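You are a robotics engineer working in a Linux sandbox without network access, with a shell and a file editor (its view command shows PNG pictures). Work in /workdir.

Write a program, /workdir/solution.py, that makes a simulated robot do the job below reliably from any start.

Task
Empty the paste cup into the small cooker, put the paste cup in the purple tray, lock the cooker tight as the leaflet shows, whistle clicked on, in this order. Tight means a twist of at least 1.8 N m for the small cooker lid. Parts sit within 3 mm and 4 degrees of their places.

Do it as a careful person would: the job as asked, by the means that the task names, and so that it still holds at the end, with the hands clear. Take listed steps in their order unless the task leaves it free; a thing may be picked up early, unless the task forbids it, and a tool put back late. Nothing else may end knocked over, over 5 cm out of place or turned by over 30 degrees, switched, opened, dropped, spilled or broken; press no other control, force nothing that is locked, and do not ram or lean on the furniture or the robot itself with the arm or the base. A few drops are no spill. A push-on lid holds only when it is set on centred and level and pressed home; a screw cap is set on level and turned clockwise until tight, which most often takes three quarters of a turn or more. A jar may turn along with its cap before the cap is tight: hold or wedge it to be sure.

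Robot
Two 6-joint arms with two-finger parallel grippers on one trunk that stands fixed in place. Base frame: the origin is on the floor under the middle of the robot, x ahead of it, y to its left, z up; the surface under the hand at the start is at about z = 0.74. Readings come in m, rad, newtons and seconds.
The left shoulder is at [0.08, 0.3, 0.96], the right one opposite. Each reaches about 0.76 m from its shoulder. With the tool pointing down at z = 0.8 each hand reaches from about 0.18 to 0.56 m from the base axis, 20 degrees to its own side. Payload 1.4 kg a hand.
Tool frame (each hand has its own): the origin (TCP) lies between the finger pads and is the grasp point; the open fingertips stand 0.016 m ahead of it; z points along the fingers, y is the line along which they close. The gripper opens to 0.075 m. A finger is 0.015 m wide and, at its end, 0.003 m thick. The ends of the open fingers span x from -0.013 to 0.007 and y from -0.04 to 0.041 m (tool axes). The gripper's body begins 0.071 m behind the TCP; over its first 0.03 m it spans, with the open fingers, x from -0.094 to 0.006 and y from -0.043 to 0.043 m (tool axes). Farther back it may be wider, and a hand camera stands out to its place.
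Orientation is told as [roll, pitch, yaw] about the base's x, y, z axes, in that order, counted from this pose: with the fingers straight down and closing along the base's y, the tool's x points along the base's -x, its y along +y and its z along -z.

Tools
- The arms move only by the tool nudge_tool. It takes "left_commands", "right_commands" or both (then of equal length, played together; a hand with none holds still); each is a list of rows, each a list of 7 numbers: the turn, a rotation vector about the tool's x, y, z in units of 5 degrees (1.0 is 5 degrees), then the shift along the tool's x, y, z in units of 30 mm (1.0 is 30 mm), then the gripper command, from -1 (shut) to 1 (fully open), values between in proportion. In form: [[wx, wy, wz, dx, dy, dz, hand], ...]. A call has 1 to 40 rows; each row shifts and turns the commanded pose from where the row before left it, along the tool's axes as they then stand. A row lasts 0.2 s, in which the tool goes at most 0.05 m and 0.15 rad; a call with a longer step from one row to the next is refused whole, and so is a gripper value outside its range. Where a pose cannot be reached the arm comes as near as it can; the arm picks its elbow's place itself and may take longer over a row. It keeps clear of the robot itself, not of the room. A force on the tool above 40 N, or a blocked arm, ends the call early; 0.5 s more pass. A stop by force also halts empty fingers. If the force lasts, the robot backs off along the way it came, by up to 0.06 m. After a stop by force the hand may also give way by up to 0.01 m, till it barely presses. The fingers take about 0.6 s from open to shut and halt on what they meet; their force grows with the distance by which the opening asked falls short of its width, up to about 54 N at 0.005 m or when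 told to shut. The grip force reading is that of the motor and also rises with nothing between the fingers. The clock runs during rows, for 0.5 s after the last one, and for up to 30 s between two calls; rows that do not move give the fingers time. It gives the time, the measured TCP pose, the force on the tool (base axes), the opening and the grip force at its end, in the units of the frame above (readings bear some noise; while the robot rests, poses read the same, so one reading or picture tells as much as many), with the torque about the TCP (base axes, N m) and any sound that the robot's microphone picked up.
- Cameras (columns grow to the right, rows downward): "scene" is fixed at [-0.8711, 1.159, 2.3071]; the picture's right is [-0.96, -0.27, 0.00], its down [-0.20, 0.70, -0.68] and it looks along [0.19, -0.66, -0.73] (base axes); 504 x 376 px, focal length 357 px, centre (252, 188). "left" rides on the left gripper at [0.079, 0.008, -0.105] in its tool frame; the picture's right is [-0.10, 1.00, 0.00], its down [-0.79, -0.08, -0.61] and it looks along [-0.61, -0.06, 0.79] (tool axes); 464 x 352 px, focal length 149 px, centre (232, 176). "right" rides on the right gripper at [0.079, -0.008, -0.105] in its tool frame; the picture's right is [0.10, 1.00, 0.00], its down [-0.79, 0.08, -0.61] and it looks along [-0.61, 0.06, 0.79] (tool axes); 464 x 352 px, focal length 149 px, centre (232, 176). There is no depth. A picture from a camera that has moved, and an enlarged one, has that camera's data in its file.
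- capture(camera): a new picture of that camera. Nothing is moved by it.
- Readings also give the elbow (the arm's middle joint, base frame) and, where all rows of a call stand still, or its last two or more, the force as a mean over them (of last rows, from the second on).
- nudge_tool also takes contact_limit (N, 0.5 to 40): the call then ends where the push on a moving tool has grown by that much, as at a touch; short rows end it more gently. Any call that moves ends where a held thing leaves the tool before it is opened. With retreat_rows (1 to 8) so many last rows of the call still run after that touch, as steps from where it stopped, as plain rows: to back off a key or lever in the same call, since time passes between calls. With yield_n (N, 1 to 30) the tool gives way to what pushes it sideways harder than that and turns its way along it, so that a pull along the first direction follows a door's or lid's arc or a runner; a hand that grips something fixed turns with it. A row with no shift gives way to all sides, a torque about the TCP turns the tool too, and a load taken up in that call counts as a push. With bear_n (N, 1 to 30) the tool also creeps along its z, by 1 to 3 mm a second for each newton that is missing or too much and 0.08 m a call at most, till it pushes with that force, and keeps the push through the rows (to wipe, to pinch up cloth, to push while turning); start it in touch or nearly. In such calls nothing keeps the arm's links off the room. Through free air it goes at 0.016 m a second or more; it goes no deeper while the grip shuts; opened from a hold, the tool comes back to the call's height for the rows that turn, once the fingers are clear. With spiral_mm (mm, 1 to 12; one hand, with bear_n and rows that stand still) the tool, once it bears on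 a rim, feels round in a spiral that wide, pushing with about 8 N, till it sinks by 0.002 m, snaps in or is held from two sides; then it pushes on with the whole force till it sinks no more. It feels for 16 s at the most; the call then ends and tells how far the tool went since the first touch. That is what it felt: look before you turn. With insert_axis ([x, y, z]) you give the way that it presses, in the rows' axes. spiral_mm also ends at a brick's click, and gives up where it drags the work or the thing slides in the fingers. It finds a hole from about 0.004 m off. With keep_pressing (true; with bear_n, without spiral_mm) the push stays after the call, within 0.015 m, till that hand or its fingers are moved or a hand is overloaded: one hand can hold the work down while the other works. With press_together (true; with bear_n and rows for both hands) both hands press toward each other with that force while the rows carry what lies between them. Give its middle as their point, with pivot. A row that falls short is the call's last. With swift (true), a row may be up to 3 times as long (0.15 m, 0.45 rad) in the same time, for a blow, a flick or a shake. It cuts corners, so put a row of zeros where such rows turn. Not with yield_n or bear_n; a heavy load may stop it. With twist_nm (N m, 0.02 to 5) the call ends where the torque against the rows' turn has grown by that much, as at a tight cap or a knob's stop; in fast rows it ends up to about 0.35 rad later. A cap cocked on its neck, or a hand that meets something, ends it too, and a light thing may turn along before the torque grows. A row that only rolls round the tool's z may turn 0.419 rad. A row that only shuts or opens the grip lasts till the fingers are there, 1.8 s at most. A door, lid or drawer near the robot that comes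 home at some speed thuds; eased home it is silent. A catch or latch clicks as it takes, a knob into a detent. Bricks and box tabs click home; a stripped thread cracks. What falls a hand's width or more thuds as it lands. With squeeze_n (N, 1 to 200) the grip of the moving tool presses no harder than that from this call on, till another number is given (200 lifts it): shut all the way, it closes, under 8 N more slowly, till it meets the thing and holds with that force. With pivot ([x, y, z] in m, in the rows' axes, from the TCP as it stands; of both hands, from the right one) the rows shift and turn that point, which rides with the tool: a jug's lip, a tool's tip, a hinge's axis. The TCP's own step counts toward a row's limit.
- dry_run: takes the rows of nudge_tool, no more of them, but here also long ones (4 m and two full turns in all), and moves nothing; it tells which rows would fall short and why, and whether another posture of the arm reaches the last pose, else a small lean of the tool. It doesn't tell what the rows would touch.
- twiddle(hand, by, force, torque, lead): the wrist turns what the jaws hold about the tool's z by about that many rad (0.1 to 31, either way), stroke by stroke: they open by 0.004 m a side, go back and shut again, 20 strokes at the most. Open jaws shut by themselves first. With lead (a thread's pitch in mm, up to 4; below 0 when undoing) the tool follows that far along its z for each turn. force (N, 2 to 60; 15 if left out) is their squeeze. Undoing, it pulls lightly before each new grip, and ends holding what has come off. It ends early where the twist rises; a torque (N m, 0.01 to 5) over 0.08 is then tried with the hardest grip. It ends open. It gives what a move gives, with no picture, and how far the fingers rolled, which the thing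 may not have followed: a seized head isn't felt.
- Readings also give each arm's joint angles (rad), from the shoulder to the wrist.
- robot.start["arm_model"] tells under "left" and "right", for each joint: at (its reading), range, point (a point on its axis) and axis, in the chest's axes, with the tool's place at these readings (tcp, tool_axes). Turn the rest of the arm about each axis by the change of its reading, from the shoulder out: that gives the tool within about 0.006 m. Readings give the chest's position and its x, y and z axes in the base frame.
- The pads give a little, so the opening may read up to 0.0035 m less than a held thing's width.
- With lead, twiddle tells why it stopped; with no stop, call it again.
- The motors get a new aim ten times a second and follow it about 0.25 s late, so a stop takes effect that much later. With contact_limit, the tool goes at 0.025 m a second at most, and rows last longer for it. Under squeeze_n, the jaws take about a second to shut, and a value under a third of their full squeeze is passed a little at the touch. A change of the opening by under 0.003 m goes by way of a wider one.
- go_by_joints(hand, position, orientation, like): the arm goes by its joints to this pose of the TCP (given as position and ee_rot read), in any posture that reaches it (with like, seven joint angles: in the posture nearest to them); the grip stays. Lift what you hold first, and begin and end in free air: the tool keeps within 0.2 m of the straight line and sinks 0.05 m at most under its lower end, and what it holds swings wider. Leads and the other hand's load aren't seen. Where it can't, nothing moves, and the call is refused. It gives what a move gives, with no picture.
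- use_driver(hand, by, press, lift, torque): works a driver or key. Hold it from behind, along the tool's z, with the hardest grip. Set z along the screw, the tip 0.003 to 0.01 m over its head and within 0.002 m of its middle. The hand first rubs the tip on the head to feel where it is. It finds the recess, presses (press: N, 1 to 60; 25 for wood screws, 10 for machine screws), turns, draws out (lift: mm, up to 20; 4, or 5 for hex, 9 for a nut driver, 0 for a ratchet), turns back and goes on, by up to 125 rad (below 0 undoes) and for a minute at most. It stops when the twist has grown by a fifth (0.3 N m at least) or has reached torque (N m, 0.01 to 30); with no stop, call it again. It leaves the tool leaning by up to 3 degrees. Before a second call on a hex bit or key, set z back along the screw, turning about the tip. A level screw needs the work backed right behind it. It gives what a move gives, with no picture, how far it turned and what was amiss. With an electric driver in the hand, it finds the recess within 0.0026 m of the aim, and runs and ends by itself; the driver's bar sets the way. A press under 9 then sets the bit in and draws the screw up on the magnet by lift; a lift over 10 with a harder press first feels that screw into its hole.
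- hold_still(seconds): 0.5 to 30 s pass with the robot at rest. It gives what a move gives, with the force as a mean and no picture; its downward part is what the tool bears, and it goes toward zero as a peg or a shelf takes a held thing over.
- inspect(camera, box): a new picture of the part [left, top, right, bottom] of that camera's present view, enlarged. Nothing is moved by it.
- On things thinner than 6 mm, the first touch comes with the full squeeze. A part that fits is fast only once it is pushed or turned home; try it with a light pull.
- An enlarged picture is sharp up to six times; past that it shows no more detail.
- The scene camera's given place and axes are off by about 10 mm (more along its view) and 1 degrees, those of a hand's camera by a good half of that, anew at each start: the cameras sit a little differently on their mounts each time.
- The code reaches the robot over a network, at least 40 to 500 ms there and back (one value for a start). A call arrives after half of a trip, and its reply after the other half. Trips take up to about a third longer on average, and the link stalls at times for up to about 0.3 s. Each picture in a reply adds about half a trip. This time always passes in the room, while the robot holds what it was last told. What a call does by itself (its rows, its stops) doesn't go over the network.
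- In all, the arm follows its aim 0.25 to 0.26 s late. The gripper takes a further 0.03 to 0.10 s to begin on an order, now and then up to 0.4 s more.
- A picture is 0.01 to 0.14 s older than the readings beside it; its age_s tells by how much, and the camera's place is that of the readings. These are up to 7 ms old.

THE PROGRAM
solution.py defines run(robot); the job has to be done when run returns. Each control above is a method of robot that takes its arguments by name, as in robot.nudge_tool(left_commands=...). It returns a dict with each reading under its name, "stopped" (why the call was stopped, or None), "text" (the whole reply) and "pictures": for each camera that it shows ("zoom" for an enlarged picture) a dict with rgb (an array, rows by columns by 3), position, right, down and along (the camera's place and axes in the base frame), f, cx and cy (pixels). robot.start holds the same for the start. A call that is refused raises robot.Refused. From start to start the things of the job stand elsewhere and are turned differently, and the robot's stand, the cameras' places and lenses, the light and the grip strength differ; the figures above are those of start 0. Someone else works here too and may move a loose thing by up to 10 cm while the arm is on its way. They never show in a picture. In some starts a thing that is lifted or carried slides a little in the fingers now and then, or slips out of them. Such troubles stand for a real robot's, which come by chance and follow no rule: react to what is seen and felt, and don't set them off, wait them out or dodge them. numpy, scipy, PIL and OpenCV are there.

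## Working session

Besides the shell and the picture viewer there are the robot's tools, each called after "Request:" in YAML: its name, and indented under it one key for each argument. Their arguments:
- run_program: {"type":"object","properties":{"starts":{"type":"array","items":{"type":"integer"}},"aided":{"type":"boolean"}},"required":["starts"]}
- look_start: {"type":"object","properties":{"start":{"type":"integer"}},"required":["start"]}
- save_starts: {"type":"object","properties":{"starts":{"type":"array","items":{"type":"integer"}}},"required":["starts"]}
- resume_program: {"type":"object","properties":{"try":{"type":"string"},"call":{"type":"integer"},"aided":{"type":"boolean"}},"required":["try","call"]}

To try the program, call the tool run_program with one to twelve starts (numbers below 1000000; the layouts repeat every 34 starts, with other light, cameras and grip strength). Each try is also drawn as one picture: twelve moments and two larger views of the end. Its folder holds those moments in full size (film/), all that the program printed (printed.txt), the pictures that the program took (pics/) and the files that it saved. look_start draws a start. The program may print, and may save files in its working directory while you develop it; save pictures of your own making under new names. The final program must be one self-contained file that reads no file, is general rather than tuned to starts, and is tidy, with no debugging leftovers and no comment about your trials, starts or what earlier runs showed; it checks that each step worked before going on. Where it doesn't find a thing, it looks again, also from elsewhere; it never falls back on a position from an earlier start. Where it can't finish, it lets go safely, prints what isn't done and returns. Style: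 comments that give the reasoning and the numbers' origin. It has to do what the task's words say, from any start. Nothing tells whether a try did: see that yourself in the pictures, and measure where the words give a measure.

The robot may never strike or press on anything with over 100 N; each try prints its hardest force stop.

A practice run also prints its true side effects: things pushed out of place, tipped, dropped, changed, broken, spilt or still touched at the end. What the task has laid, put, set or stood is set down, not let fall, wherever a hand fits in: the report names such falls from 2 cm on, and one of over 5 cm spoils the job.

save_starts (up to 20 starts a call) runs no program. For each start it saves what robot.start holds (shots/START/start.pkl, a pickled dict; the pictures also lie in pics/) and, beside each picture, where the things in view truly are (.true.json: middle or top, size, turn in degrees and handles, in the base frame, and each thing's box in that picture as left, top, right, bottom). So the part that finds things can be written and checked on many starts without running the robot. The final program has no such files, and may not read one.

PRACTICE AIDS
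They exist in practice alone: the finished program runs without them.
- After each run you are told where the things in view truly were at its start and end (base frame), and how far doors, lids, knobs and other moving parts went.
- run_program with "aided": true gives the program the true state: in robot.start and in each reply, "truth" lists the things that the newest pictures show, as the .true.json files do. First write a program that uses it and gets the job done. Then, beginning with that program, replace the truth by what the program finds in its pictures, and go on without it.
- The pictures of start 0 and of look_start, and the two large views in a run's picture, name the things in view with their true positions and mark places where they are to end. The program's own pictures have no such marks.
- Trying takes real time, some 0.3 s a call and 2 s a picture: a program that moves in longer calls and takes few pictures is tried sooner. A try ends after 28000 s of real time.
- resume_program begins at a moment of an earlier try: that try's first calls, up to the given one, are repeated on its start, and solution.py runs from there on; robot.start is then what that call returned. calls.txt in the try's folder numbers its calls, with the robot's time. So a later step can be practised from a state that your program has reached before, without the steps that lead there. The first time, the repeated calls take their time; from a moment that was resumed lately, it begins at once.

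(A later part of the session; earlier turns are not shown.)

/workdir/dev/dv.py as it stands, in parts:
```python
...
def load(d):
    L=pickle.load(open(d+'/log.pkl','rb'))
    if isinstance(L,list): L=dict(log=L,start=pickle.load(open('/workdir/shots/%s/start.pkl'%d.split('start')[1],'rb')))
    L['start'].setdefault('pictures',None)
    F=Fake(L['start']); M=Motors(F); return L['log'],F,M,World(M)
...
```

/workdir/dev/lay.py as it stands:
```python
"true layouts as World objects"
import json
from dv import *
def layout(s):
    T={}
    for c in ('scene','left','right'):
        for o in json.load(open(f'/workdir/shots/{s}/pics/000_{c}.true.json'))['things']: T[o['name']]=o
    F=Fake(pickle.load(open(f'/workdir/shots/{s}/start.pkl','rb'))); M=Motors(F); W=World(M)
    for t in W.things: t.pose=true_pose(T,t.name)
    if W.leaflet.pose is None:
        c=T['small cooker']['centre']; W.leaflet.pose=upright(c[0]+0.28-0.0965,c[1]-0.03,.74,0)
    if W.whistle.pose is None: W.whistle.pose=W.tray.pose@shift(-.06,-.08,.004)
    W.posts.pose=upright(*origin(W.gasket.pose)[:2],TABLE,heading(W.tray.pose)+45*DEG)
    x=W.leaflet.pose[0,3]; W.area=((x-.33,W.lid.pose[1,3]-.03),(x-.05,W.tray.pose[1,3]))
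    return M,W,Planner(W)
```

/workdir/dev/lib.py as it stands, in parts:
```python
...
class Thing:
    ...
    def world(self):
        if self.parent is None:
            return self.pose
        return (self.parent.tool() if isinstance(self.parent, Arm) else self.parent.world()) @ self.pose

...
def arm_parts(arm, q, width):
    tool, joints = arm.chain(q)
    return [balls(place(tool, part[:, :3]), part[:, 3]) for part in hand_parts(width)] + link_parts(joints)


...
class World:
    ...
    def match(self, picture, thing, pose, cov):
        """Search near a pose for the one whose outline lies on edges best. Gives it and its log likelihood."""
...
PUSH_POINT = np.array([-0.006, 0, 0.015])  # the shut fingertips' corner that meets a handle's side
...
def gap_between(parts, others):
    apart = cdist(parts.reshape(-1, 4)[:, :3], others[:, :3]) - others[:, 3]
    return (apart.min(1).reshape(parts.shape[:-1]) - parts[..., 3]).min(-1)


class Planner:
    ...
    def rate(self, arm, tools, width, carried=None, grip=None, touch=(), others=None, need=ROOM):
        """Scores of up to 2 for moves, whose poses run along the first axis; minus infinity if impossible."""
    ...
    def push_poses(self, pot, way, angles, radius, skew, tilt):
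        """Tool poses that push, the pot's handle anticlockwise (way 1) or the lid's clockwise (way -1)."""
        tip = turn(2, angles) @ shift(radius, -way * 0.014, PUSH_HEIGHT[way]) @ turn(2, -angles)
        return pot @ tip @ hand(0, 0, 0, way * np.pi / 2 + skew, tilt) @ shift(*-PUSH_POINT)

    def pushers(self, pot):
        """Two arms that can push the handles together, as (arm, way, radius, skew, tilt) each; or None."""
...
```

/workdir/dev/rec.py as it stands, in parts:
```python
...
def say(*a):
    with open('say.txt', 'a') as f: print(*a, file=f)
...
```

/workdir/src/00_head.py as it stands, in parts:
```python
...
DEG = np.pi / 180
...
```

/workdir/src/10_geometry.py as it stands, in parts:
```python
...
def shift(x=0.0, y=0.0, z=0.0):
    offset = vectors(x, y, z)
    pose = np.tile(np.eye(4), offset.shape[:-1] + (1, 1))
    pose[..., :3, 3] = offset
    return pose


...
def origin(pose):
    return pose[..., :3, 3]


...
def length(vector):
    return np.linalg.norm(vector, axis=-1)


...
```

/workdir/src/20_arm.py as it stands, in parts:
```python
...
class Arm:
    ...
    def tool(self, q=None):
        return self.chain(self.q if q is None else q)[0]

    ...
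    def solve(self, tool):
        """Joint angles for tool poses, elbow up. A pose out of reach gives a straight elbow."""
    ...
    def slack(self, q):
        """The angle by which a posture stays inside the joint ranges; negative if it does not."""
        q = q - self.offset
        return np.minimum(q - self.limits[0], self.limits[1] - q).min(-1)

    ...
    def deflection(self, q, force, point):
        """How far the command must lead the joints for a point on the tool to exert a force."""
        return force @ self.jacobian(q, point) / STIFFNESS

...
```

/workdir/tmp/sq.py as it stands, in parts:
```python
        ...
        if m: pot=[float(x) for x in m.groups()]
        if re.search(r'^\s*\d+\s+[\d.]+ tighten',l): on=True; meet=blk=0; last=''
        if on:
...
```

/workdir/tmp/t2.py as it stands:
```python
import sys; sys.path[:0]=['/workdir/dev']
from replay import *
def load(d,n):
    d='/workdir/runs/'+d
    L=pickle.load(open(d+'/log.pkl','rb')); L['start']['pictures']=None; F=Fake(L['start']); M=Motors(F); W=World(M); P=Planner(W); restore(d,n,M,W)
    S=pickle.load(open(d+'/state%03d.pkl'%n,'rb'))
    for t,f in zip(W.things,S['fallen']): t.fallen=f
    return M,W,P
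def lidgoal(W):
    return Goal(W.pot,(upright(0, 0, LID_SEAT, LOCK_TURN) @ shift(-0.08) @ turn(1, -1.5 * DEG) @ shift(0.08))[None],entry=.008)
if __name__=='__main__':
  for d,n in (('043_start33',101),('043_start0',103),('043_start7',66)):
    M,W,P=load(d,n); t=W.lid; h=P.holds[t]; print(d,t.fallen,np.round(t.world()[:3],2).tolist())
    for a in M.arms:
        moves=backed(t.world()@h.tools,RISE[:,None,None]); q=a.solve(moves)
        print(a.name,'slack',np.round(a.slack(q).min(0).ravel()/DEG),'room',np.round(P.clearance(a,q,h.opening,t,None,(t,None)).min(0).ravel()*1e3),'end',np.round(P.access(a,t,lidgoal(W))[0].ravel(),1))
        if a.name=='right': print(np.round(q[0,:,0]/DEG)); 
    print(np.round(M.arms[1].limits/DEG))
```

```bash
cd /workdir; sed -n 200,330p src/30_things.py | grep -n "handle(\|def hand_parts\|def arm_parts" ; sed -n '/^def hand_parts/,$p' src/30_things.py; sed -n '/^def hand(/,/^$/p' src/10_geometry.py; ls runs/044_start100/*.pkl runs/044_start69/*.pkl runs/044_start82/*.pkl; python3 - <<'E'
import json,glob
for s in range(34):
    T={}
    for f in glob.glob('/workdir/shots/%d/**/*.true.json'%s,recursive=True):
        d=json.load(open(f))
        for o in (d if isinstance(d,list) else d.get('things',[])):
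            T[o['name']]=o
    o=T.get('small cooker')
    print(s,o and (o['centre'][:2],o['yaw']),end='; ')
E
```

```text
6:    blocks, edges = handle(0.0737, 0.0888)
16:    blocks, edges = handle(0.017, 0.0316)
109:def hand_parts(width):
129:def arm_parts(arm, q, width):
def hand_parts(width):
    """The hand as convex groups of balls (x, y, z, radius) in tool axes; the fingers come first."""
    parts = []
    for side in (-1, 1):
        outer, inner, far = finger_edges(width, side, FINGER_Z)
        parts.append(balls(np.vstack([outer, inner, far, (outer + far)[:5] / 2]), 0.0005))
    body = itertools.product(np.linspace(-0.08, -0.008, 4), np.linspace(-0.04, 0.04, 4), [-0.085])
    return parts + [balls(np.array(list(body)), 0.017), balls(vectors(-0.044, 0, [-0.115, -0.14, -0.166]), 0.034),
                    np.array([[0.086, 0, -0.113, 0.02], [0.055, 0, -0.125, 0.01], [0.025, 0, -0.125, 0.01]])]


def link_parts(joints):
    """Upper arm, forearm and wrist link as rows of balls in the base frame."""
    parts = []
    for first, count, radius in ((1, 5, 0.04), (2, 7, 0.035), (3, 2, 0.038)):
        a, b = joints[..., first:first + 1, :], joints[..., first + 1:first + 2, :]
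        parts.append(balls(a + (b - a) * np.linspace(0, 1, count)[:, None], radius))
    return parts


def arm_parts(arm, q, width):
    tool, joints = arm.chain(q)
    return [balls(place(tool, part[:, :3]), part[:, 3]) for part in hand_parts(width)] + link_parts(joints)
def hand(x, y, z, yaw, tilt):
    """A tool pose whose fingers point `tilt` off straight down, toward `yaw`."""
    return upright(x, y, z, yaw) @ turn(1, -np.asarray(tilt)) @ DOWN
runs/044_start100/log.pkl
runs/044_start100/state000.pkl
runs/044_start100/state007.pkl
runs/044_start100/state027.pkl
runs/044_start100/state043.pkl
runs/044_start100/state063.pkl
runs/044_start100/state094.pkl
runs/044_start100/state129.pkl
runs/044_start100/state157.pkl
runs/044_start100/state186.pkl
runs/044_start100/state206.pkl
runs/044_start69/log.pkl
runs/044_start69/state000.pkl
runs/044_start69/state009.pkl
runs/044_start69/state031.pkl
runs/044_start69/state067.pkl
runs/044_start69/state095.pkl
runs/044_start69/state107.pkl
runs/044_start69/state147.pkl
runs/044_start69/state181.pkl
runs/044_start69/state199.pkl
runs/044_start69/state230.pkl
runs/044_start82/log.pkl
runs/044_start82/state000.pkl
runs/044_start82/state005.pkl
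runs/044_start82/state025.pkl
runs/044_start82/state039.pkl
runs/044_start82/state096.pkl
runs/044_start82/state141.pkl
runs/044_start82/state169.pkl
runs/044_start82/state202.pkl
0 ([0.509, -0.157], 150.0); 1 ([0.488, -0.067], 1.0); 2 ([0.509, -0.157], 150.0); 3 ([0.45, -0.155], 152.0); 4 ([0.459, -0.107], 150.0); 5 ([0.464, -0.131], 179.0); 6 ([0.409, -0.057], 150.0); 7 ([0.503, -0.011], 153.0); 8 ([0.405, -0.082], -169.0); 9 ([0.509, -0.157], 150.0); 10 ([0.459, -0.007], 150.0); 11 ([0.369, 0.065], -174.0); 12 ([0.509, -0.007], 150.0); 13 ([0.509, -0.107], 150.0); 14 ([0.492, 0.029], -18.0); 15 ([0.509, -0.007], 150.0); 16 ([0.499, -0.115], 175.0); 17 ([0.409, -0.107], 150.0); 18 ([0.509, -0.057], 150.0); 19 ([0.495, -0.071], -170.0); 20 ([0.509, -0.007], 150.0); 21 ([0.459, 0.046], 149.0); 22 ([0.509, -0.157], 150.0); 23 ([0.504, -0.008], 152.0); 24 ([0.459, -0.007], 150.0); 25 ([0.509, -0.107], 150.0); 26 ([0.459, -0.057], 150.0); 27 ([0.509, -0.057], 150.0); 28 ([0.459, -0.107], 150.0); 29 ([0.459, -0.057], 150.0); 30 ([0.459, -0.107], 150.0); 31 ([0.509, -0.057], 150.0); 32 ([0.548, -0.072], 3.0); 33 ([0.479, 0.023], 176.0); 
```

```bash
cd /workdir; grep -A42 "^ *[0-9]* *[0-9.]* tighten" runs/044_start69/say.txt | grep -v " + \|adjust\|joints allow" | cut -c1-170 | head -50;  grep -A32 "^ *[0-9]* *[0-9.]* tighten" runs/044_start82/say.txt | grep -v " + \|adjust\|joints allow" | cut -c1-170 | head -36; grep  " push " runs/044_start73/say.txt | cut -c1-150
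```

```text
147 352.3 tighten
148 357.0  travel r (0.615,-0.127,0.860) t56 miss(-0.2,-0.1,1.2,0.1,-0.9,0.0)
149 360.1  travel l (0.577,0.077,0.904) t57 miss(0.2,0.0,0.4,-0.2,0.5,-0.2)
150 362.4  settled (-0.0,0.1,0.9)
151 363.6  settled (-0.0,-0.1,0.5)
153 367.7   push 2.1N l tip(170,94,115) tw0.94 F(-5,3,0) r tip(194,-17,76) tw-0.80 F(-3,-4,0)
154 369.5   push 3.0N l tip(174,86,115) tw1.20 F(-5,4,1) r tip(194,-16,77) tw-0.93 F(-5,-4,0)
155 371.3   push 3.4N l tip(177,79,115) tw1.40 F(-5,6,0) r tip(194,-16,76) tw-1.03 F(-2,-5,3)
156 373.1   push 4.0N l tip(180,72,115) tw1.42 F(-5,6,-0) r tip(194,-16,76) tw-1.16 F(-2,-6,2)
157 374.9   push 4.7N l tip(183,65,116) tw1.62 F(-5,7,-0) r tip(194,-15,76) tw-1.46 F(-4,-7,1)
158 376.6   push 5.2N l tip(185,58,116) tw1.42 F(-5,6,1) r tip(194,-15,76) tw-1.46 F(-3,-7,2)
159 378.4   push 5.8N l tip(188,49,116) tw1.95 F(-7,8,-0) r tip(194,-15,76) tw-1.79 F(-6,-8,1)
160 380.4   push 6.2N l tip(189,43,116) tw1.95 F(-6,9,0) r tip(194,-15,76) tw-1.43 F(0,-7,3)
161 382.1   push 7.1N l tip(191,35,116) tw2.19 F(-6,10,0) r tip(194,-14,76) tw-1.72 F(-2,-9,2)
162 383.9   push 7.8N l tip(192,25,116) tw1.97 F(-5,10,1) r tip(194,-14,76) tw-1.75 F(-2,-9,1)
163 385.9   push 8.0N l tip(194,15,116) tw2.10 F(-5,10,0) r tip(194,-14,76) tw-1.78 F(-5,-9,1)
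164 387.7   push 8.3N l tip(195,11,116) tw2.13 F(-4,11,2) r tip(194,-14,76) tw-2.19 F(-1,-11,2)
165 389.5   push 9.6N l tip(195,8,116) tw2.93 F(-6,15,1) r tip(194,-14,76) tw-2.46 F(-4,-12,2)
166 391.2   push 11.1N l tip(195,5,115) tw2.88 F(-5,15,3) r tip(194,-14,76) tw-2.48 F(-2,-13,1)
    TEXT left hand out of reach, approached as far as the arm can: row 2 (row 2: the arm would meet the other arm; short by 0.01 m and 0.035 rad)
167 392.4    TROUBLE an arm came too close to the robot
167 392.4  SQUEEZED (0.0,-2.7) twist 2.81
    TEXT stops so far: 1
    TEXT stopped in row 8 (left hand): the arm was blocked (hand on something outside); the commanded pose is now the measured one
169 397.9    TROUBLE stopped in row 8 (left hand): the arm was blocked (hand on something outside); the commanded pose is now the measured one
169 397.9 recover  
170 400.5  straight l to(0.610,-0.065,0.918) miss(1.8,-2.2,5.4) rot(-0.1,-0.9,0.8)
171 405.7  travel l (0.301,0.481,1.072) t19 miss(0.7,-0.2,2.1,-1.7,-1.4,1.1)
172 407.2  jaws l 75 -> 74.7
173 411.6  travel r (0.300,-0.475,1.088) t20 miss(1.9,-0.1,-1.7,1.7,-3.0,2.9)
174 413.2  jaws r 75 -> 75.0
174 413.2  search 
175 415.6   travel r (0.337,-0.297,1.077) t18 miss(-0.0,2.1,-1.4,0.3,0.8,0.4)
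176 415.6    detect lid True 0.26,0.38,0.57,10 0.30,0.30,0.58,7 0.19,0.36,0.50,17 l8
176 415.6   MISS r pot s0.5 at(0.3949,-0.0925,0.7758)y-8.9 l8.0 err(-41.1,-29.8,35.8)y2.1 0.15/0.10 0.61/0.58 !3
177 424.5   travel l (0.328,0.305,1.083) t20 miss(1.2,-0.8,0.1,0.0,-0.6,0.9)
178 424.5    detect lid True 0.36,0.47,0.75,9 0.29,0.41,0.65,5 0.37,0.65,0.47,0 l1
--
181 434.0 tighten
182 440.5  travel r (0.598,-0.162,0.870) t59 miss(-0.9,-4.9,8.1,-3.2,0.0,-0.9)
183 444.8  travel l (0.622,-0.054,0.912) t63 miss(-1.2,-0.0,-1.0,0.3,0.3,-1.3)
184 447.3  settled (-0.6,-0.5,0.7)
185 448.5  settled (-0.3,0.3,0.1)
187 452.5   push 2.1N l tip(192,7,114) tw0.96 F(-3,6,1) r tip(200,-19,80) tw-0.74 F(1,-4,3)
188 454.2   push 3.9N l tip(193,5,113) tw1.66 F(-5,10,1) r tip(200,-20,78) tw-1.24 F(-2,-6,3)
189 456.0   push 5.7N l tip(194,2,113) tw1.81 F(-6,11,1) r tip(200,-21,77) tw-1.64 F(-0,-9,1)
190 457.7   push 7.3N l tip(194,0,113) tw2.07 F(-3,12,3) r tip(200,-20,77) tw-1.94 F(-1,-10,1)
191 459.5   push 9.0N l tip(194,-1,113) tw2.88 F(-5,16,1) r tip(200,-20,77) tw-2.59 F(-4,-12,2)
192 461.3   push 10.8N l tip(194,-2,113) tw3.19 F(-5,18,2) r tip(200,-20,77) tw-2.83 F(-5,-13,1)
192 461.3  SQUEEZED (-1.7,-4.8) twist 2.83
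141 311.5 tighten
142 316.6  travel r (0.607,-0.071,0.869) t57 miss(-0.1,-0.0,-0.1,-0.5,-0.8,0.5)
143 319.5  travel l (0.616,0.132,0.904) t57 miss(-0.2,0.3,-0.1,0.4,0.3,-0.3)
144 321.7  settled (-0.1,1.0,-0.8)
147 324.8  settled (0.1,0.1,-0.1)
149 328.7   push 2.1N l tip(164,95,112) tw0.79 F(-5,3,0) r tip(194,-16,79) tw-1.33 F(-5,-5,1)
150 330.4   push 3.2N l tip(169,85,112) tw0.76 F(-6,3,0) r tip(194,-15,79) tw-1.07 F(-4,-4,2)
151 332.0   push 3.4N l tip(172,78,112) tw0.98 F(-4,5,0) r tip(194,-15,79) tw-1.28 F(-3,-6,2)
152 333.9   push 3.9N l tip(176,69,112) tw1.31 F(-4,7,1) r tip(194,-15,78) tw-1.22 F(-4,-5,4)
153 335.7   push 4.2N l tip(179,63,112) tw1.29 F(-6,7,1) r tip(194,-14,79) tw-0.96 F(-2,-5,2)
154 337.6   push 5.0N l tip(181,55,112) tw1.48 F(-6,8,1) r tip(194,-14,78) tw-1.20 F(-2,-6,2)
155 339.4   push 5.5N l tip(182,50,111) tw1.59 F(-5,9,1) r tip(195,-14,79) tw-1.73 F(-4,-8,2)
156 341.5   push 6.5N l tip(185,40,112) tw1.72 F(-6,10,1) r tip(195,-14,79) tw-2.04 F(-7,-8,1)
157 343.3   push 6.8N l tip(186,33,111) tw1.81 F(-5,10,1) r tip(195,-14,79) tw-1.60 F(-4,-7,3)
158 345.2   push 7.5N l tip(188,23,111) tw1.77 F(-6,11,1) r tip(195,-13,79) tw-1.65 F(-2,-8,2)
159 347.0   push 7.7N l tip(187,16,112) tw1.70 F(3,9,0) r tip(195,-13,79) tw-1.56 F(-3,-7,2)
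160 348.8   push 8.6N l tip(188,14,111) tw2.07 F(0,12,1) r tip(194,-13,78) tw-1.75 F(-3,-9,2)
161 350.9   push 10.3N l tip(189,12,111) tw2.37 F(0,13,0) r tip(194,-14,77) tw-2.37 F(-7,-10,2)
162 352.7   push 12.0N l tip(189,10,110) tw2.43 F(1,13,2) r tip(193,-14,77) tw-3.13 F(-9,-13,2)
    TEXT right hand out of reach, approached as far as the arm can: row 1 (row 1: the arm would meet the other arm; short by 0.013 m and 0.052 rad)
163 353.6    TROUBLE an arm came too close to the robot
163 353.6  SQUEEZED (-0.1,-1.4) twist 2.63
165 358.2  straight l to(0.626,0.036,0.913) miss(-4.1,6.0,-23.6) rot(1.4,2.5,-2.6)
166 360.5  straight r to(0.620,-0.037,0.893) miss(-1.2,30.0,30.8) rot(-0.4,-7.3,-8.2)
166 360.5  look_at lid
167 365.2   travel r (0.297,-0.473,1.026) t18 miss(-4.8,0.1,12.6,-6.8,11.1,-7.1)
168 368.1   travel l (0.477,0.081,1.019) t23 miss(1.8,-0.1,0.0,1.6,-0.9,0.9)
169 368.1 click_whistle
121 278.3   push 2.1N l tip(192,-16,76) tw-0.76 F(0,4,3) r tip(167,103,115) tw0.79 F(2,-3,-2)
122 280.1   push 2.8N l tip(192,-15,77) tw-0.74 F(1,4,2) r tip(171,96,115) tw0.99 F(2,-4,-2)
123 282.0   push 3.1N l tip(192,-15,76) tw-0.83 F(0,4,2) r tip(175,89,115) tw1.05 F(2,-5,-3)
124 283.9   push 3.8N l tip(192,-15,77) tw-0.75 F(2,3,1) r tip(178,82,115) tw1.24 F(2,-5,-1)
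125 285.9   push 4.4N l tip(192,-15,77) tw-1.10 F(2,5,2) r tip(181,75,115) tw1.16 F(3,-5,-2)
126 287.7   push 5.0N l tip(192,-15,76) tw-0.75 F(1,4,1) r tip(185,66,115) tw1.51 F(2,-7,-1)
127 289.6   push 5.3N l tip(192,-15,76) tw-1.03 F(3,5,0) r tip(187,58,115) tw1.54 F(1,-8,-1)
128 291.4   push 5.9N l tip(192,-15,77) tw-0.94 F(1,5,-0) r tip(190,49,115) tw1.49 F(1,-7,0)
129 293.3   push 6.3N l tip(192,-15,77) tw-1.24 F(2,6,-1) r tip(191,41,115) tw1.87 F(1,-9,-1)
130 294.9   push 6.9N l tip(192,-15,77) tw-1.24 F(3,6,-1) r tip(193,31,115) tw1.70 F(-2,-9,4)
131 296.8   push 7.2N l tip(192,-15,77) tw-1.46 F(3,7,-1) r tip(195,22,115) tw1.79 F(1,-9,2)
132 298.6   push 7.6N l tip(193,-15,76) tw-2.14 F(2,11,3) r tip(196,16,113) tw2.69 F(-3,-14,5)
133 300.2   push 8.6N l tip(196,-18,73) tw-2.78 F(1,14,3) r tip(199,12,111) tw3.22 F(-6,-16,5)
```

```bash
cd /workdir/tmp; cat > t3.py <<'E'
from t2 import *
def cmd(P,pot,role,angle,F):
    arm,way,*p=role; q=arm.solve(P.push_poses(pot,way,angle,*p)); d=arm.deflection(q,way*pot[:3,1]*F,PUSH_POINT)
    return q,q+d+np.clip(3*d,-arm.lag,arm.lag)
if __name__=='__main__':
  for d,n,ok,bad in (('044_start100',94,8.6,9.6),('044_start100',129,9.8,0),('044_start100',157,7.8,9.3),('044_start69',147,11.1,12.6),('044_start69',181,10.8,0),('044_start82',141,12,13.7)):
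    M,W,P=load(d,n); pot=W.pot.world(); roles=P.pushers(pot)
    print(d,n,[(r[0].name,r[1],r[2],round(r[3]/DEG),round(r[4]/DEG)) for r in roles])
    for F in (0,4,ok,bad or ok+1.7):
        qs=[cmd(P,pot,r,0 if r[1]>0 else -5*DEG,F) for r in roles]
        A,B=[arm_parts(r[0],q[1],0.0) for r,q in zip(roles,qs)]
        G=np.array([[gap_between(a,b) for b in B] for a in A]); i,j=np.unravel_index(G.argmin(),G.shape)
        print('  F',F,'gap all %.0f (%d,%d) body-all %.0f all-body %.0f body-body %.0f'%(G.min()*1e3,i,j,G[2:].min()*1e3,G[:,2:].min()*1e3,G[2:,2:].min()*1e3),[ (round(length(origin(r[0].tool(q[0])-r[0].tool(q[1])))*1e3), np.round((q[1]-q[0])/DEG,1).tolist()) for r,q in zip(roles,qs)])
E
python3 t3.py
```

```text
044_start100 94 [('right', 1, 0.195, -30, 58), ('left', -1, 0.195, 40, 64)]
  F 0 gap all 18 (1,0) body-all 26 all-body 26 body-body 26 [(0, [0.0, 0.0, 0.0, 0.0, 0.0, 0.0]), (0, [0.0, 0.0, 0.0, 0.0, 0.0, 0.0])]
  F 4 gap all -7 (2,0) body-all -7 all-body -3 body-body -3 [(39, [2.3, -0.3, -0.4, -1.8, 4.1, 1.0]), (48, [-2.3, -0.6, -1.1, -2.7, -3.8, -1.2])]
  F 8.6 gap all -26 (3,0) body-all -26 all-body -22 body-body -22 [(73, [4.4, -0.6, -0.8, -2.5, 7.7, 1.5]), (87, [-4.3, -1.3, -1.6, -4.7, -7.1, -1.8])]
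  F 9.6 gap all -29 (3,1) body-all -29 all-body -21 body-body -21 [(80, [4.8, -0.6, -0.9, -2.6, 8.5, 1.6]), (95, [-4.7, -1.5, -1.6, -5.1, -7.9, -1.9])]
044_start100 129 [('right', 1, 0.175, -20, 64), ('left', -1, 0.175, 30, 64)]
  F 0 gap all 23 (1,0) body-all 58 all-body 58 body-body 58 [(0, [0.0, 0.0, 0.0, 0.0, 0.0, 0.0]), (0, [0.0, 0.0, 0.0, 0.0, 0.0, 0.0])]
  F 4 gap all 4 (0,1) body-all 13 all-body 25 body-body 25 [(34, [2.2, -0.2, -0.3, -1.3, 3.7, 0.9]), (45, [-2.2, -0.6, -1.1, -2.8, -3.4, -1.1])]
  F 9.8 gap all -28 (3,0) body-all -28 all-body -10 body-body -10 [(71, [4.7, -0.4, -0.8, -2.0, 7.6, 1.3]), (90, [-4.7, -1.5, -1.7, -5.1, -7.1, -1.7])]
  F 11.5 gap all -29 (3,0) body-all -29 all-body -19 body-body -19 [(82, [5.4, -0.5, -0.9, -2.1, 8.7, 1.5]), (103, [-5.4, -1.8, -1.8, -5.7, -8.2, -1.9])]
044_start100 157 [('right', 1, 0.175, -20, 58), ('left', -1, 0.175, 30, 64)]
  F 0 gap all 21 (1,1) body-all 46 all-body 46 body-body 46 [(0, [0.0, 0.0, 0.0, 0.0, 0.0, 0.0]), (0, [0.0, 0.0, 0.0, 0.0, 0.0, 0.0])]
  F 4 gap all 3 (1,1) body-all 4 all-body 11 body-body 11 [(36, [2.2, -0.3, -0.5, -1.6, 3.9, 1.0]), (43, [-2.2, -0.5, -1.0, -2.6, -3.4, -1.0])]
  F 7.8 gap all -20 (3,0) body-all -20 all-body -12 body-body -12 [(62, [3.8, -0.6, -0.9, -2.3, 6.7, 1.3]), (74, [-3.9, -1.1, -1.6, -4.0, -5.9, -1.4])]
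  F 9.3 gap all -31 (3,0) body-all -31 all-body -23 body-body -23 [(73, [4.5, -0.7, -1.1, -2.5, 7.8, 1.4]), (86, [-4.5, -1.3, -1.7, -4.6, -6.9, -1.6])]
044_start69 147 [('right', 1, 0.195, -20, 58), ('left', -1, 0.195, 20, 58)]
  F 0 gap all 19 (1,1) body-all 45 all-body 45 body-body 45 [(0, [0.0, 0.0, 0.0, 0.0, 0.0, 0.0]), (0, [0.0, 0.0, 0.0, 0.0, 0.0, 0.0])]
  F 4 gap all 1 (1,1) body-all 4 all-body 14 body-body 14 [(34, [2.1, -0.3, -0.5, -1.5, 3.7, 1.0]), (42, [-2.2, -0.6, -1.1, -2.7, -3.3, -0.9])]
  F 11.1 gap all -26 (3,1) body-all -26 all-body -20 body-body -20 [(80, [5.0, -0.8, -1.3, -2.8, 8.9, 1.5]), (94, [-5.0, -1.6, -1.7, -6.0, -7.7, -1.4])]
  F 12.6 gap all -33 (3,0) body-all -33 all-body -20 body-body -20 [(89, [5.6, -0.9, -1.3, -3.0, 10.0, 1.6]), (104, [-5.6, -1.7, -1.8, -6.6, -8.7, -1.5])]
044_start69 181 [('right', 1, 0.195, -10, 58), ('left', -1, 0.195, 30, 64)]
  F 0 gap all 19 (1,1) body-all 53 all-body 53 body-body 53 [(0, [0.0, 0.0, 0.0, 0.0, 0.0, 0.0]), (0, [0.0, 0.0, 0.0, 0.0, 0.0, 0.0])]
  F 4 gap all 4 (1,1) body-all 10 all-body 18 body-body 18 [(36, [2.1, -0.6, -1.0, -2.0, 3.4, 0.6]), (41, [-2.4, -0.3, -0.6, -2.1, -3.7, -1.2])]
  F 10.8 gap all -25 (2,2) body-all -25 all-body -25 body-body -25 [(79, [4.7, -1.6, -1.6, -4.2, 7.7, 1.1]), (92, [-5.4, -0.8, -1.3, -3.9, -8.5, -1.9])]
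  F 12.5 gap all -27 (2,3) body-all -27 all-body -27 body-body -27 [(90, [5.3, -1.9, -1.7, -4.7, 8.8, 1.2]), (104, [-6.2, -0.9, -1.3, -4.3, -9.6, -2.1])]
044_start82 141 [('right', 1, 0.195, 0, 58), ('left', -1, 0.195, 40, 58)]
  F 0 gap all 20 (0,1) body-all 45 all-body 45 body-body 45 [(0, [0.0, 0.0, 0.0, 0.0, 0.0, 0.0]), (0, [0.0, 0.0, 0.0, 0.0, 0.0, 0.0])]
  F 4 gap all 1 (1,1) body-all 4 all-body 4 body-body 4 [(41, [1.7, -1.0, -1.5, -3.6, 2.4, -0.0]), (38, [-2.3, -0.0, -0.1, -0.3, -4.5, -1.2])]
  F 12 gap all -27 (2,2) body-all -27 all-body -27 body-body -27 [(92, [4.2, -2.4, -2.5, -8.4, 5.9, -0.0]), (98, [-6.0, -0.1, -0.2, -0.9, -11.4, -2.3])]
  F 13.7 gap all -30 (2,3) body-all -30 all-body -30 body-body -30 [(101, [4.7, -2.5, -2.7, -9.4, 6.7, -0.0]), (111, [-6.8, -0.1, -0.2, -1.1, -12.9, -2.5])]
```

```bash
cd /workdir/tmp; cat > t4.py <<'E'
from t3 import *
for d,n in (('044_start100',94),('044_start69',147),('044_start82',141),('044_start99',None),('044_start73',None)):
    if n is None:
        import re; n=int([l for l in open('/workdir/runs/%s/say.txt'%d) if re.match(r'\s*\d+\s+[\d.]+ tighten',l)][0].split()[0])
    M,W,P=load(d,n); pot=W.pot.world(); roles=P.pushers(pot); print(d,[(r[0].name,r[1],r[2],round(r[3]/DEG),round(r[4]/DEG)) for r in roles])
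    C=[]
    for (arm,way,*_),angles in zip(roles,([-9,-9,3],[38,38,-5])):
        L=[]
        for radius in (0.2,0.175,0.155):
            skew,tilt=(v.ravel()*DEG for v in np.meshgrid(np.arange(-50,51,10),(56,64,72,80)))
            poses=P.push_poses(pot,way,np.array(angles)[:,None]*DEG,radius,skew,tilt); poses[0]=shift(z=.04)@poses[0]
            sc=P.rate(arm,poses,0.0,touch=(W.pot,W.lid))
            for i in np.flatnonzero(np.isfinite(sc)):
                r=(arm,way,radius,skew[i],tilt[i]); q,c=cmd(P,pot,r,0 if way>0 else -5*DEG,2.4/radius)
                if arm.slack(c)>-DEG: L.append(((radius,round(skew[i]/DEG),round(tilt[i]/DEG),round(sc[i],1),round(length(origin(arm.tool(q)-arm.tool(c)))*1e3)),np.vstack(arm_parts(arm,c,0.0))))
        C.append(L); print('  ',arm.name,len(L),sorted({(x[0][0],x[0][2]) for x in L}))
    R=sorted(((round(gap_between(a[1],b[1])*1e3),a[0],b[0]) for a in C[0] for b in C[1]),reverse=True)
    for r in R[:4]: print('     ',str(r).replace('np.float64',''))
    for r in [r for r in R if r[1][0]==r[2][0]][:3]: print('   eq',str(r).replace('np.float64',''))
    for r in [r for r in R if r[1][0]==r[2][0]==.2][:3]: print('   .2',str(r).replace('np.float64',''))
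E
time python3 t4.py
```

```text
044_start100 [('right', 1, 0.195, -30, 58), ('left', -1, 0.195, 40, 64)]
   right 9 [(0.155, 56), (0.155, 64), (0.175, 56), (0.175, 64), (0.2, 56), (0.2, 64)]
   left 7 [(0.155, 56), (0.155, 64), (0.175, 56), (0.175, 64), (0.2, 64)]
      (-9, (0.2, -30, 64, (1.8), 95), (0.155, 40, 56, (1.7), 139))
      (-11, (0.2, -30, 56, (1.2), 99), (0.155, 30, 56, (1.9), 132))
      (-13, (0.2, -30, 64, (1.8), 95), (0.155, 30, 56, (1.9), 132))
      (-15, (0.175, -20, 64, (1.8), 97), (0.155, 40, 56, (1.7), 139))
   eq (-25, (0.155, -20, 56, (1.5), 112), (0.155, 40, 56, (1.7), 139))
   eq (-25, (0.155, -20, 56, (1.5), 112), (0.155, 30, 64, (1.4), 127))
   eq (-26, (0.155, -20, 56, (1.5), 112), (0.155, 30, 56, (1.9), 132))
   .2 (-27, (0.2, -40, 64, (1.6), 100), (0.2, 40, 64, (1.4), 115))
   .2 (-28, (0.2, -30, 64, (1.8), 95), (0.2, 40, 64, (1.4), 115))
   .2 (-31, (0.2, -30, 56, (1.2), 99), (0.2, 40, 64, (1.4), 115))
044_start69 [('right', 1, 0.195, -20, 58), ('left', -1, 0.195, 20, 58)]
   right 18 [(0.155, 56), (0.155, 64), (0.175, 56), (0.175, 64), (0.2, 56), (0.2, 64)]
   left 23 [(0.155, 56), (0.155, 64), (0.175, 56), (0.175, 64), (0.2, 56), (0.2, 64)]
      (7, (0.2, -10, 64, (1.3), 79), (0.155, 40, 64, (1.6), 126))
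      (1, (0.2, -10, 64, (1.3), 79), (0.155, 30, 64, (1.5), 118))
      (0, (0.2, -10, 64, (1.3), 79), (0.155, 40, 56, (1.9), 131))
      (-4, (0.2, -10, 64, (1.3), 79), (0.175, 40, 64, (1.6), 117))
   eq (-7, (0.155, 0, 64, (1.1), 90), (0.155, 30, 64, (1.5), 118))
   eq (-9, (0.155, 0, 64, (1.1), 90), (0.155, 40, 64, (1.6), 126))
   eq (-10, (0.155, 0, 64, (1.1), 90), (0.155, 20, 64, (1.5), 111))
   .2 (-13, (0.2, -10, 64, (1.3), 79), (0.2, 50, 64, (1.6), 114))
   .2 (-15, (0.2, -10, 64, (1.3), 79), (0.2, 40, 64, (1.5), 108))
   .2 (-16, (0.2, -10, 64, (1.3), 79), (0.2, 30, 64, (1.5), 102))
044_start82 [('right', 1, 0.195, 0, 58), ('left', -1, 0.195, 40, 58)]
   right 33 [(0.155, 56), (0.155, 64), (0.175, 56), (0.175, 64), (0.2, 56), (0.2, 64)]
   left 11 [(0.155, 56), (0.155, 64), (0.175, 56), (0.175, 64), (0.2, 56), (0.2, 64)]
      (-2, (0.2, 10, 64, (1.8), 82), (0.155, 40, 64, (1.5), 112))
      (-4, (0.2, 10, 64, (1.8), 82), (0.155, 30, 64, (1.5), 108))
      (-4, (0.175, 20, 64, (1.7), 86), (0.155, 40, 64, (1.5), 112))
      (-7, (0.2, 10, 64, (1.8), 82), (0.175, 40, 64, (1.5), 104))
   eq (-12, (0.175, 20, 64, (1.7), 86), (0.175, 40, 64, (1.5), 104))
   eq (-13, (0.155, 20, 64, (1.8), 93), (0.155, 30, 64, (1.5), 108))
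   eq (-15, (0.2, 10, 64, (1.8), 82), (0.2, 40, 64, (1.5), 97))
   .2 (-15, (0.2, 10, 64, (1.8), 82), (0.2, 40, 64, (1.5), 97))
   .2 (-19, (0.2, 10, 64, (1.8), 82), (0.2, 50, 64, (1.5), 101))
   .2 (-19, (0.2, -20, 64, (1.9), 97), (0.2, 40, 64, (1.5), 97))
044_start99 [('left', 1, 0.195, 30, 58), ('right', -1, 0.195, -10, 58)]
   left 15 [(0.155, 56), (0.155, 64), (0.175, 56), (0.175, 64), (0.2, 56), (0.2, 64)]
   right 62 [(0.155, 56), (0.155, 64), (0.175, 56), (0.175, 64), (0.175, 72), (0.175, 80), (0.2, 56), (0.2, 64), (0.2, 72), (0.2, 80)]
      (76, (0.2, 50, 56, (1.7), 74), (0.155, 40, 64, (1.4), 95))
      (76, (0.2, 50, 56, (1.7), 74), (0.155, 30, 64, (1.4), 99))
      (75, (0.2, 50, 56, (1.7), 74), (0.155, 40, 56, (1.8), 107))
      (73, (0.2, 50, 56, (1.7), 74), (0.155, 30, 56, (1.8), 111))
   eq (56, (0.155, 50, 64, (1.6), 97), (0.155, 40, 56, (1.8), 107))
   eq (54, (0.155, 50, 64, (1.6), 97), (0.155, 40, 64, (1.4), 95))
   eq (53, (0.155, 50, 64, (1.6), 97), (0.155, 30, 56, (1.8), 111))
   .2 (35, (0.2, 50, 56, (1.7), 74), (0.2, 40, 56, (1.3), 92))
   .2 (32, (0.2, 50, 56, (1.7), 74), (0.2, 40, 64, (1.4), 83))
   .2 (30, (0.2, 50, 56, (1.7), 74), (0.2, 30, 56, (1.4), 96))
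044_start73 [('left', 1, 0.195, 0, 58), ('right', -1, 0.195, -10, 58)]
   left 53 [(0.155, 56), (0.155, 64), (0.175, 56), (0.175, 64), (0.2, 56), (0.2, 64)]
   right 29 [(0.155, 56), (0.155, 64), (0.175, 56), (0.175, 64), (0.2, 56), (0.2, 64)]
      (34, (0.155, -20, 64, (1.3), 83), (0.2, -20, 64, (1.1), 49))
      (31, (0.2, 50, 64, (2.0), 107), (0.155, 0, 56, (1.6), 63))
      (30, (0.2, 40, 64, (2.0), 100), (0.155, 0, 56, (1.6), 63))
      (30, (0.2, 30, 64, (2.0), 93), (0.155, 0, 56, (1.6), 63))
   eq (18, (0.2, -40, 64, (1.0), 70), (0.2, -30, 64, (1.0), 58))
   eq (13, (0.2, -30, 64, (1.8), 68), (0.2, -30, 64, (1.0), 58))
   eq (11, (0.2, -40, 56, (1.8), 77), (0.2, -30, 64, (1.0), 58))
   .2 (18, (0.2, -40, 64, (1.0), 70), (0.2, -30, 64, (1.0), 58))
   .2 (13, (0.2, -30, 64, (1.8), 68), (0.2, -30, 64, (1.0), 58))
   .2 (11, (0.2, -40, 56, (1.8), 77), (0.2, -30, 64, (1.0), 58))
real	0m1.190s
user	0m1.261s
sys	0m0.075s
```

```bash
cd /workdir/tmp; cat > t5.py <<'E'
from t2 import *
def cmd(P,pot,role,angle,F,phi,down=0):
    arm,way,*p=role; q=arm.solve(P.push_poses(pot,way,angle,*p)); d=arm.deflection(q,pot[:3,:3]@[phi,way,-down]*F,PUSH_POINT)
    return q,q+d+np.clip(3*d,-arm.lag,arm.lag)
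for d,n in (('044_start100',94),('044_start69',147),('044_start82',141)):
  M,W,P=load(d,n); pot=W.pot.world(); roles=P.pushers(pot); print(d,[(r[0].name,r[1],r[2],round(r[3]/DEG),round(r[4]/DEG)) for r in roles])
  for ph,pp,dh,dp in ((0,0,0,0),(0,.35,0,0),(.2,.2,0,0),(.35,.35,0,0),(.35,0,0,0),(0,.35,.25,0),(0.2,.35,.25,0)):
    C=[]
    for (arm,way,*_),angles,phi,dn in zip(roles,([-9,-9,3],[38,38,-5]),(ph,pp),(dh,dp)):
        L=[]
        for radius in (0.195,0.175,0.155):
            skew,tilt=(v.ravel()*DEG for v in np.meshgrid(np.arange(-40,41,10),(58,64)))
            poses=P.push_poses(pot,way,np.array(angles)[:,None]*DEG,radius,skew,tilt); poses[0]=shift(z=.04)@poses[0]
            sc=P.rate(arm,poses,0.0,touch=(W.pot,W.lid))
            for i in np.flatnonzero(np.isfinite(sc)):
                r=(arm,way,radius,skew[i],tilt[i]); S=[]
                for T in np.arange(1.5,3.2,.1):
                    q,c=cmd(P,pot,r,0 if way>0 else -2*DEG,T/radius,phi,dn)
                    if arm.slack(c)<-DEG or length(origin(arm.tool(q)-arm.tool(c)))>.098: break
                    S.append(np.vstack(arm_parts(arm,c,0.0)))
                L.append(((radius,round(skew[i]/DEG),round(tilt[i]/DEG)),S))
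        C.append(L)
    R=[]
    for a in C[0]:
        for b in C[1]:
            k=0
            for x,y in zip(a[1],b[1]):
                if gap_between(x,y)<-.026: break
                k+=1
            R.append((round(1.4+.1*k,1),a[0],b[0],'G' if k<min(len(a[1]),len(b[1])) else 'H' if len(a[1])<len(b[1]) else 'P'))
    R.sort(reverse=True); print('  ',ph,pp,dh,dp,*R[:2],'eq',[r for r in R if r[1][0]==r[2][0]][0])
E
time python3 t5.py
```

```text
044_start100 [('right', 1, 0.195, -30, 58), ('left', -1, 0.195, 40, 64)]
   0 0 0 0 (1.9, (0.195, -40, 64), (0.195, 40, 64), 'P') (1.9, (0.175, -20, 64), (0.195, 40, 64), 'P') eq (1.9, (0.195, -40, 64), (0.195, 40, 64), 'P')
   0 0.35 0 0 (2.0, (0.195, -30, 64), (0.195, 40, 64), 'P') (2.0, (0.195, -30, 64), (0.175, 30, 64), 'P') eq (2.0, (0.195, -30, 64), (0.195, 40, 64), 'P')
   0.2 0.2 0 0 (2.0, (0.195, -30, 64), (0.195, 40, 64), 'P') (2.0, (0.195, -30, 58), (0.195, 40, 64), 'P') eq (2.0, (0.195, -30, 64), (0.195, 40, 64), 'P')
   0.35 0.35 0 0 (2.0, (0.195, -30, 64), (0.195, 40, 64), 'P') (2.0, (0.195, -30, 58), (0.195, 40, 64), 'P') eq (2.0, (0.195, -30, 64), (0.195, 40, 64), 'P')
   0.35 0 0 0 (1.9, (0.195, -30, 64), (0.175, 30, 64), 'P') (1.9, (0.195, -30, 58), (0.175, 30, 64), 'P') eq (1.9, (0.175, -20, 64), (0.175, 30, 64), 'P')
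   0 0.35 0.25 0 (2.0, (0.195, -30, 64), (0.195, 40, 64), 'P') (2.0, (0.195, -30, 64), (0.175, 30, 64), 'P') eq (2.0, (0.195, -30, 64), (0.195, 40, 64), 'P')
   0.2 0.35 0.25 0 (2.0, (0.195, -30, 64), (0.195, 40, 64), 'P') (2.0, (0.195, -30, 64), (0.175, 30, 64), 'P') eq (2.0, (0.195, -30, 64), (0.195, 40, 64), 'P')
044_start69 [('right', 1, 0.195, -20, 58), ('left', -1, 0.195, 20, 58)]
   0 0 0 0 (2.5, (0.195, -10, 64), (0.195, 10, 64), 'P') (2.5, (0.195, -30, 64), (0.195, 10, 64), 'P') eq (2.5, (0.195, -10, 64), (0.195, 10, 64), 'P')
   0 0.35 0 0 (2.8, (0.195, -10, 64), (0.195, 10, 64), 'P') (2.8, (0.195, -20, 64), (0.195, 10, 64), 'P') eq (2.8, (0.195, -10, 64), (0.195, 10, 64), 'P')
   0.2 0.2 0 0 (2.7, (0.195, -20, 64), (0.195, 10, 64), 'P') (2.7, (0.195, -30, 64), (0.195, 10, 64), 'P') eq (2.7, (0.195, -20, 64), (0.195, 10, 64), 'P')
   0.35 0.35 0 0 (2.8, (0.195, -20, 64), (0.195, 10, 64), 'P') (2.7, (0.195, -10, 64), (0.195, 10, 64), 'G') eq (2.8, (0.195, -20, 64), (0.195, 10, 64), 'P')
   0.35 0 0 0 (2.5, (0.195, -10, 64), (0.195, 10, 64), 'P') (2.5, (0.195, -20, 64), (0.195, 10, 64), 'P') eq (2.5, (0.195, -10, 64), (0.195, 10, 64), 'P')
   0 0.35 0.25 0 (2.8, (0.195, -10, 64), (0.195, 10, 64), 'P') (2.8, (0.195, -20, 64), (0.195, 10, 64), 'P') eq (2.8, (0.195, -10, 64), (0.195, 10, 64), 'P')
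   0.2 0.35 0.25 0 (2.8, (0.195, -10, 64), (0.195, 10, 64), 'P') (2.8, (0.195, -20, 64), (0.195, 10, 64), 'P') eq (2.8, (0.195, -10, 64), (0.195, 10, 64), 'P')
044_start82 [('right', 1, 0.195, 0, 58), ('left', -1, 0.195, 40, 58)]
   0 0 0 0 (2.3, (0.195, 10, 64), (0.195, 40, 64), 'P') (2.3, (0.195, 10, 64), (0.195, 40, 58), 'P') eq (2.3, (0.195, 10, 64), (0.195, 40, 64), 'P')
   0 0.35 0 0 (2.4, (0.195, 10, 64), (0.195, 40, 64), 'P') (2.4, (0.195, 10, 64), (0.175, 30, 64), 'P') eq (2.4, (0.195, 10, 64), (0.195, 40, 64), 'P')
   0.2 0.2 0 0 (2.4, (0.195, 10, 64), (0.195, 40, 64), 'P') (2.4, (0.195, 10, 64), (0.175, 30, 64), 'P') eq (2.4, (0.195, 10, 64), (0.195, 40, 64), 'P')
   0.35 0.35 0 0 (2.4, (0.195, 10, 64), (0.195, 40, 64), 'P') (2.4, (0.195, 10, 64), (0.175, 30, 64), 'P') eq (2.4, (0.195, 10, 64), (0.195, 40, 64), 'P')
   0.35 0 0 0 (2.3, (0.195, 10, 64), (0.195, 40, 64), 'P') (2.3, (0.195, 10, 64), (0.195, 40, 58), 'P') eq (2.3, (0.195, 10, 64), (0.195, 40, 64), 'P')
   0 0.35 0.25 0 (2.4, (0.195, 10, 64), (0.195, 40, 64), 'P') (2.4, (0.195, 10, 64), (0.175, 30, 64), 'P') eq (2.4, (0.195, 10, 64), (0.195, 40, 64), 'P')
   0.2 0.35 0.25 0 (2.4, (0.195, 10, 64), (0.195, 40, 64), 'P') (2.4, (0.195, 10, 64), (0.175, 30, 64), 'P') eq (2.4, (0.195, 10, 64), (0.195, 40, 64), 'P')
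real	0m7.989s
user	0m8.053s
sys	0m0.074s
```

```bash
cd /workdir; cat dev/rec.py; ls runs/044_start100 | grep -v "^v[0-9]"; sed -n 139,146p runs/044_start100/calls.txt | cut -c1-300; grep -h "arm was blocked" runs/*/say.txt | grep TEXT | sed 's/row [0-9]*//' | sort | uniq -c; grep -l dry_run old/*.py old/*/*.py dev/*.py 2>/dev/null | head
```

```text
# ---- dev harness
import pickle, time as _time
np.set_printoptions(precision=4, suppress=True, linewidth=200)
def say(*a):
    with open('say.txt', 'a') as f: print(*a, file=f)
class Rec:
    def __init__(s, robot):
        s.robot = robot; s.start = robot.start; s.Refused = robot.Refused; s.n = 0; s.t = {}; s.log = []; s.moves = []; s.last = robot.start; s.truth = {o['name']: o for o in robot.start.get('truth', [])}; s.fresh = []; s.old = {}
    def __getattr__(s, k):
        def f(**kw):
            s.n += 1; t0 = _time.time(); r = s.old.pop(s.n, None) or getattr(s.robot, k)(**kw); s.t[k] = s.t.get(k, 0) + _time.time() - t0
            for l in r['text'].splitlines():
                if r.get('stopped') or any(w in l for w in ('short', 'reach', 'heard', 'clear')): say('    TEXT', l[:200]) if ':' not in l[:30] or any(w in l for w in ('short', 'reach', 'heard', 'clear', 'stop')) else 0
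            if 'left_position' in r: s.last = r; s.moves.append((s.n, {a: b for a, b in r.items() if a not in ('pictures', 'truth')}))
            if r.get('truth'): s.truth.update({o['name']: o for o in r['truth']}); s.fresh = [o['name'] for o in r['truth']]
            if k in ('capture', 'inspect'):
                s.log.append(dict(n=s.n, h=kw['camera'], box=kw.get('box'), cam=list(r['pictures'].values())[0], r={a: b for a, b in s.last.items() if a not in ('pictures', 'text', 'truth')}, truth=dict(s.truth), fresh=s.fresh))
            return r
        return f
    def replay(s, d, last):
        L = pickle.load(open('/workdir/runs/%s/log.pkl' % d, 'rb'))
        s.old = {n: dict(dict(text=''), **m) for n, m in L['moves'] if n <= last}
        s.old.update({e['n']: dict(text='', pictures={'x': e['cam']}, truth=[e['truth'][k] for k in e['fresh']]) for e in L['log'] if e['n'] <= last})
    def save(s): pickle.dump(dict(start={k: v for k, v in s.start.items() if k != 'pictures'}, log=s.log, moves=s.moves), open('log.pkl', 'wb'))
calls.txt
film.png
log.pkl
printed.txt
say.txt
solution.py
state000.pkl
state007.pkl
state027.pkl
state043.pkl
state063.pkl
state094.pkl
state129.pkl
state157.pkl
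state186.pkl
state206.pkl
139 307.5 s nudge_tool
140 309.1 s nudge_tool
141 310.8 s nudge_tool
142 311.6 s nudge_tool
143 312.8 s nudge_tool
144 314.1 s nudge_tool
145 316.6 s nudge_tool
146 318.8 s nudge_tool
      7     TEXT stopped in  (left hand): the arm was blocked (hand on something outside); the commanded pose is now the measured one
      1     TEXT stopped in  (left hand): the arm was blocked; the commanded pose is now the measured one
      1     TEXT stopped in  (right hand): the arm was blocked (hand on something outside); the commanded pose is now the measured one
      2     TEXT stopped in  (right hand): the arm was blocked; the commanded pose is now the measured one
dev/h_collect.py
dev/h_probe.py
dev/x_guard.py
```

```bash
cd /workdir; cat dev/x_guard.py; grep -rh -A3 "dry\|DRY" runs/0[0-3]*/say.txt runs/0[0-3]*/printed.txt 2>/dev/null | cut -c1-260 | head -20; python3 - <<'E'
import pickle
L=pickle.load(open('/workdir/runs/044_start100/log.pkl','rb'))
for n,m in L['moves']:
    if n in (114,142): print(m['text'][:1500]); print()
E
grep -n "dry_run\|def nudge_tool\|squeeze" dev/mock.py
```

```text
def run(robot):
    import pickle
    M=Motors(robot); rng=np.random.default_rng(1); out=[]
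    def g(a,q): return min(gap(s,np.eye(4),p) for s in SHELF for i,p in enumerate(arm_parts(a,q,.075)) if i!=5)
    def rows(P):
        s=difference(P[:-1],P[1:]); return [np.r_[x[:3]/(5*DEG),x[3:]/.03,1].tolist() for x in s]
    a=M.arms[0]
    M.follow({M.arms[1]:np.linspace(M.arms[1].q,M.arms[1].solve(hand(0.3,-0.48,1.08,-35*DEG,20*DEG)),20)})
    while len(out)<260:
        T=hand(.42,rng.uniform(-.2,.6),rng.uniform(.76,1.0),rng.uniform(-180,180)*DEG,rng.uniform(0,65)*DEG)
        down=rng.random()<.3
        if down: T[0,3]=rng.uniform(.17,.33); T[2,3]=1.05
        P=(shift(z=-np.arange(60)*.005) if down else shift(-np.arange(60)*.005))@T; Q=a.solve(P); G=np.array([g(a,q) for q in Q]); ok=a.slack(Q)>2*DEG
        i=np.argmax(G<.07); j=min(np.argmax(G<-.015) or 59,i+28)
        if not (G[i]<.07 and i>0 and ok[i-1:j+1].all() and G[j]<.005): continue
        way=a.tool(np.linspace(a.command,Q[i-1],9))
        if min(g(a,q) for q in np.linspace(a.command,Q[i-1],9))<.05: continue
        Ps=np.vstack([way,P[i:j+1]])
        try: r=robot.dry_run(left_commands=rows(Ps))
        except robot.Refused as e: say('refused',e); continue
        out.append((a.solve(Ps),r['text']))
        if len(out)<4: say(r['text'][:900])
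    pickle.dump((dict((k,v) for k,v in robot.start.items() if k!='pictures'),out),open('guard.pkl','wb'))
time_s: 248.6
left_position: [0.673, -0.0628, 0.8721]
left_ee_rot: [0.058, -1.164, -0.892]
left_contact_force: [-5.8, 12.7, 0.5]
left_wrist_torque: [-0.02, -0.03, 0.0]
left_width: 0.0001
left_grip_force: 39.0
left_joint angles: [0.469, 1.218, 0.0, 0.759, 0.024, 1.243, -0.173]
left_elbow: [0.299, 0.1823, 1.0504]
right_position: [0.6776, -0.0951, 0.8262]
right_ee_rot: [-0.016, -1.049, 1.111]
right_contact_force: [-0.3, -8.1, 1.2]
right_wrist_torque: [-0.02, -0.04, -0.04]
right_width: 0.0
right_grip_force: 39.1
right_joint angles: [0.171, 1.229, 0.0, 0.784, 0.321, 0.808, -0.593]
right_elbow: [0.3264, -0.2538, 1.0505]
right hand out of reach, approached as far as the arm can: row 1 (row 1: the arm would meet the other arm; short by 0.009 m and 0.035 rad)
left joints allow a turn about the tool's z of: [0.0, -2.094]
right joints allow a turn about the tool's z of: [0.524, 0.0]
chest position: [-0.0001, 0.0003, 0.96]
chest axes: [[1.0, 0.0, 0.0], [0.0, 1.0, -0.0001], [0.0, 0.0001, 1.0]]

time_s: 311.6
left_position: [0.6608, -0.0565, 0.8766]
left_ee_rot: [0.091, -1.164, -1.085]
left_contact_force: [-1.2, 2.1, 0.1]
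left_wrist_torque: [-0.02, -0.01, -0.03]
left_width: 0.0
left_grip_force: 34.3
left_joint angles: [0.436, 1.183, 0.0, 0.803, 0.051, 1.07, -0.276]
left_elbow: [0.2992, 0.188, 1.0586]
right_position: [0.6587, -0.1027, 0.8171]
right_ee_rot: [-0.021, -1.114, 1.26]
right_contact_force: [0.9, -0.8, -0.3]
right_wrist_torque: [0.01, 0.02, 0.01]
right_width: 0.0
right_grip_force: 35.6
right_joint angles: [0.134, 1.216, 0.0, 0.862, 0.321, 0.641, -0.73]
right_elbow: [0.3246, -0.2621, 1.0509]
left joints allow a turn about the tool's z of: [1.745, -2.269]
right joints allow a turn about the tool's z of: [0.698, -1.222]
chest position: [-0.0002, 0.0002, 0.96]
chest axes: [[1.0, 0.0, 0.0001], [0.0, 1.0, 0.0], [-0.0001, 0.0, 1.0]]
stops so far: 2
stopped in row 1 (left hand): the arm was blocked (hand on something outside); the commanded pose is now the measured one

29:    def nudge_tool(s,**kw):
110:def squeeze(J,roles,poses):
113:World.place_leaflet=place_leaflet; Job.squeeze=squeeze; World.track=track; World.detect=detect; World.calibrate=lambda W,a:True
```

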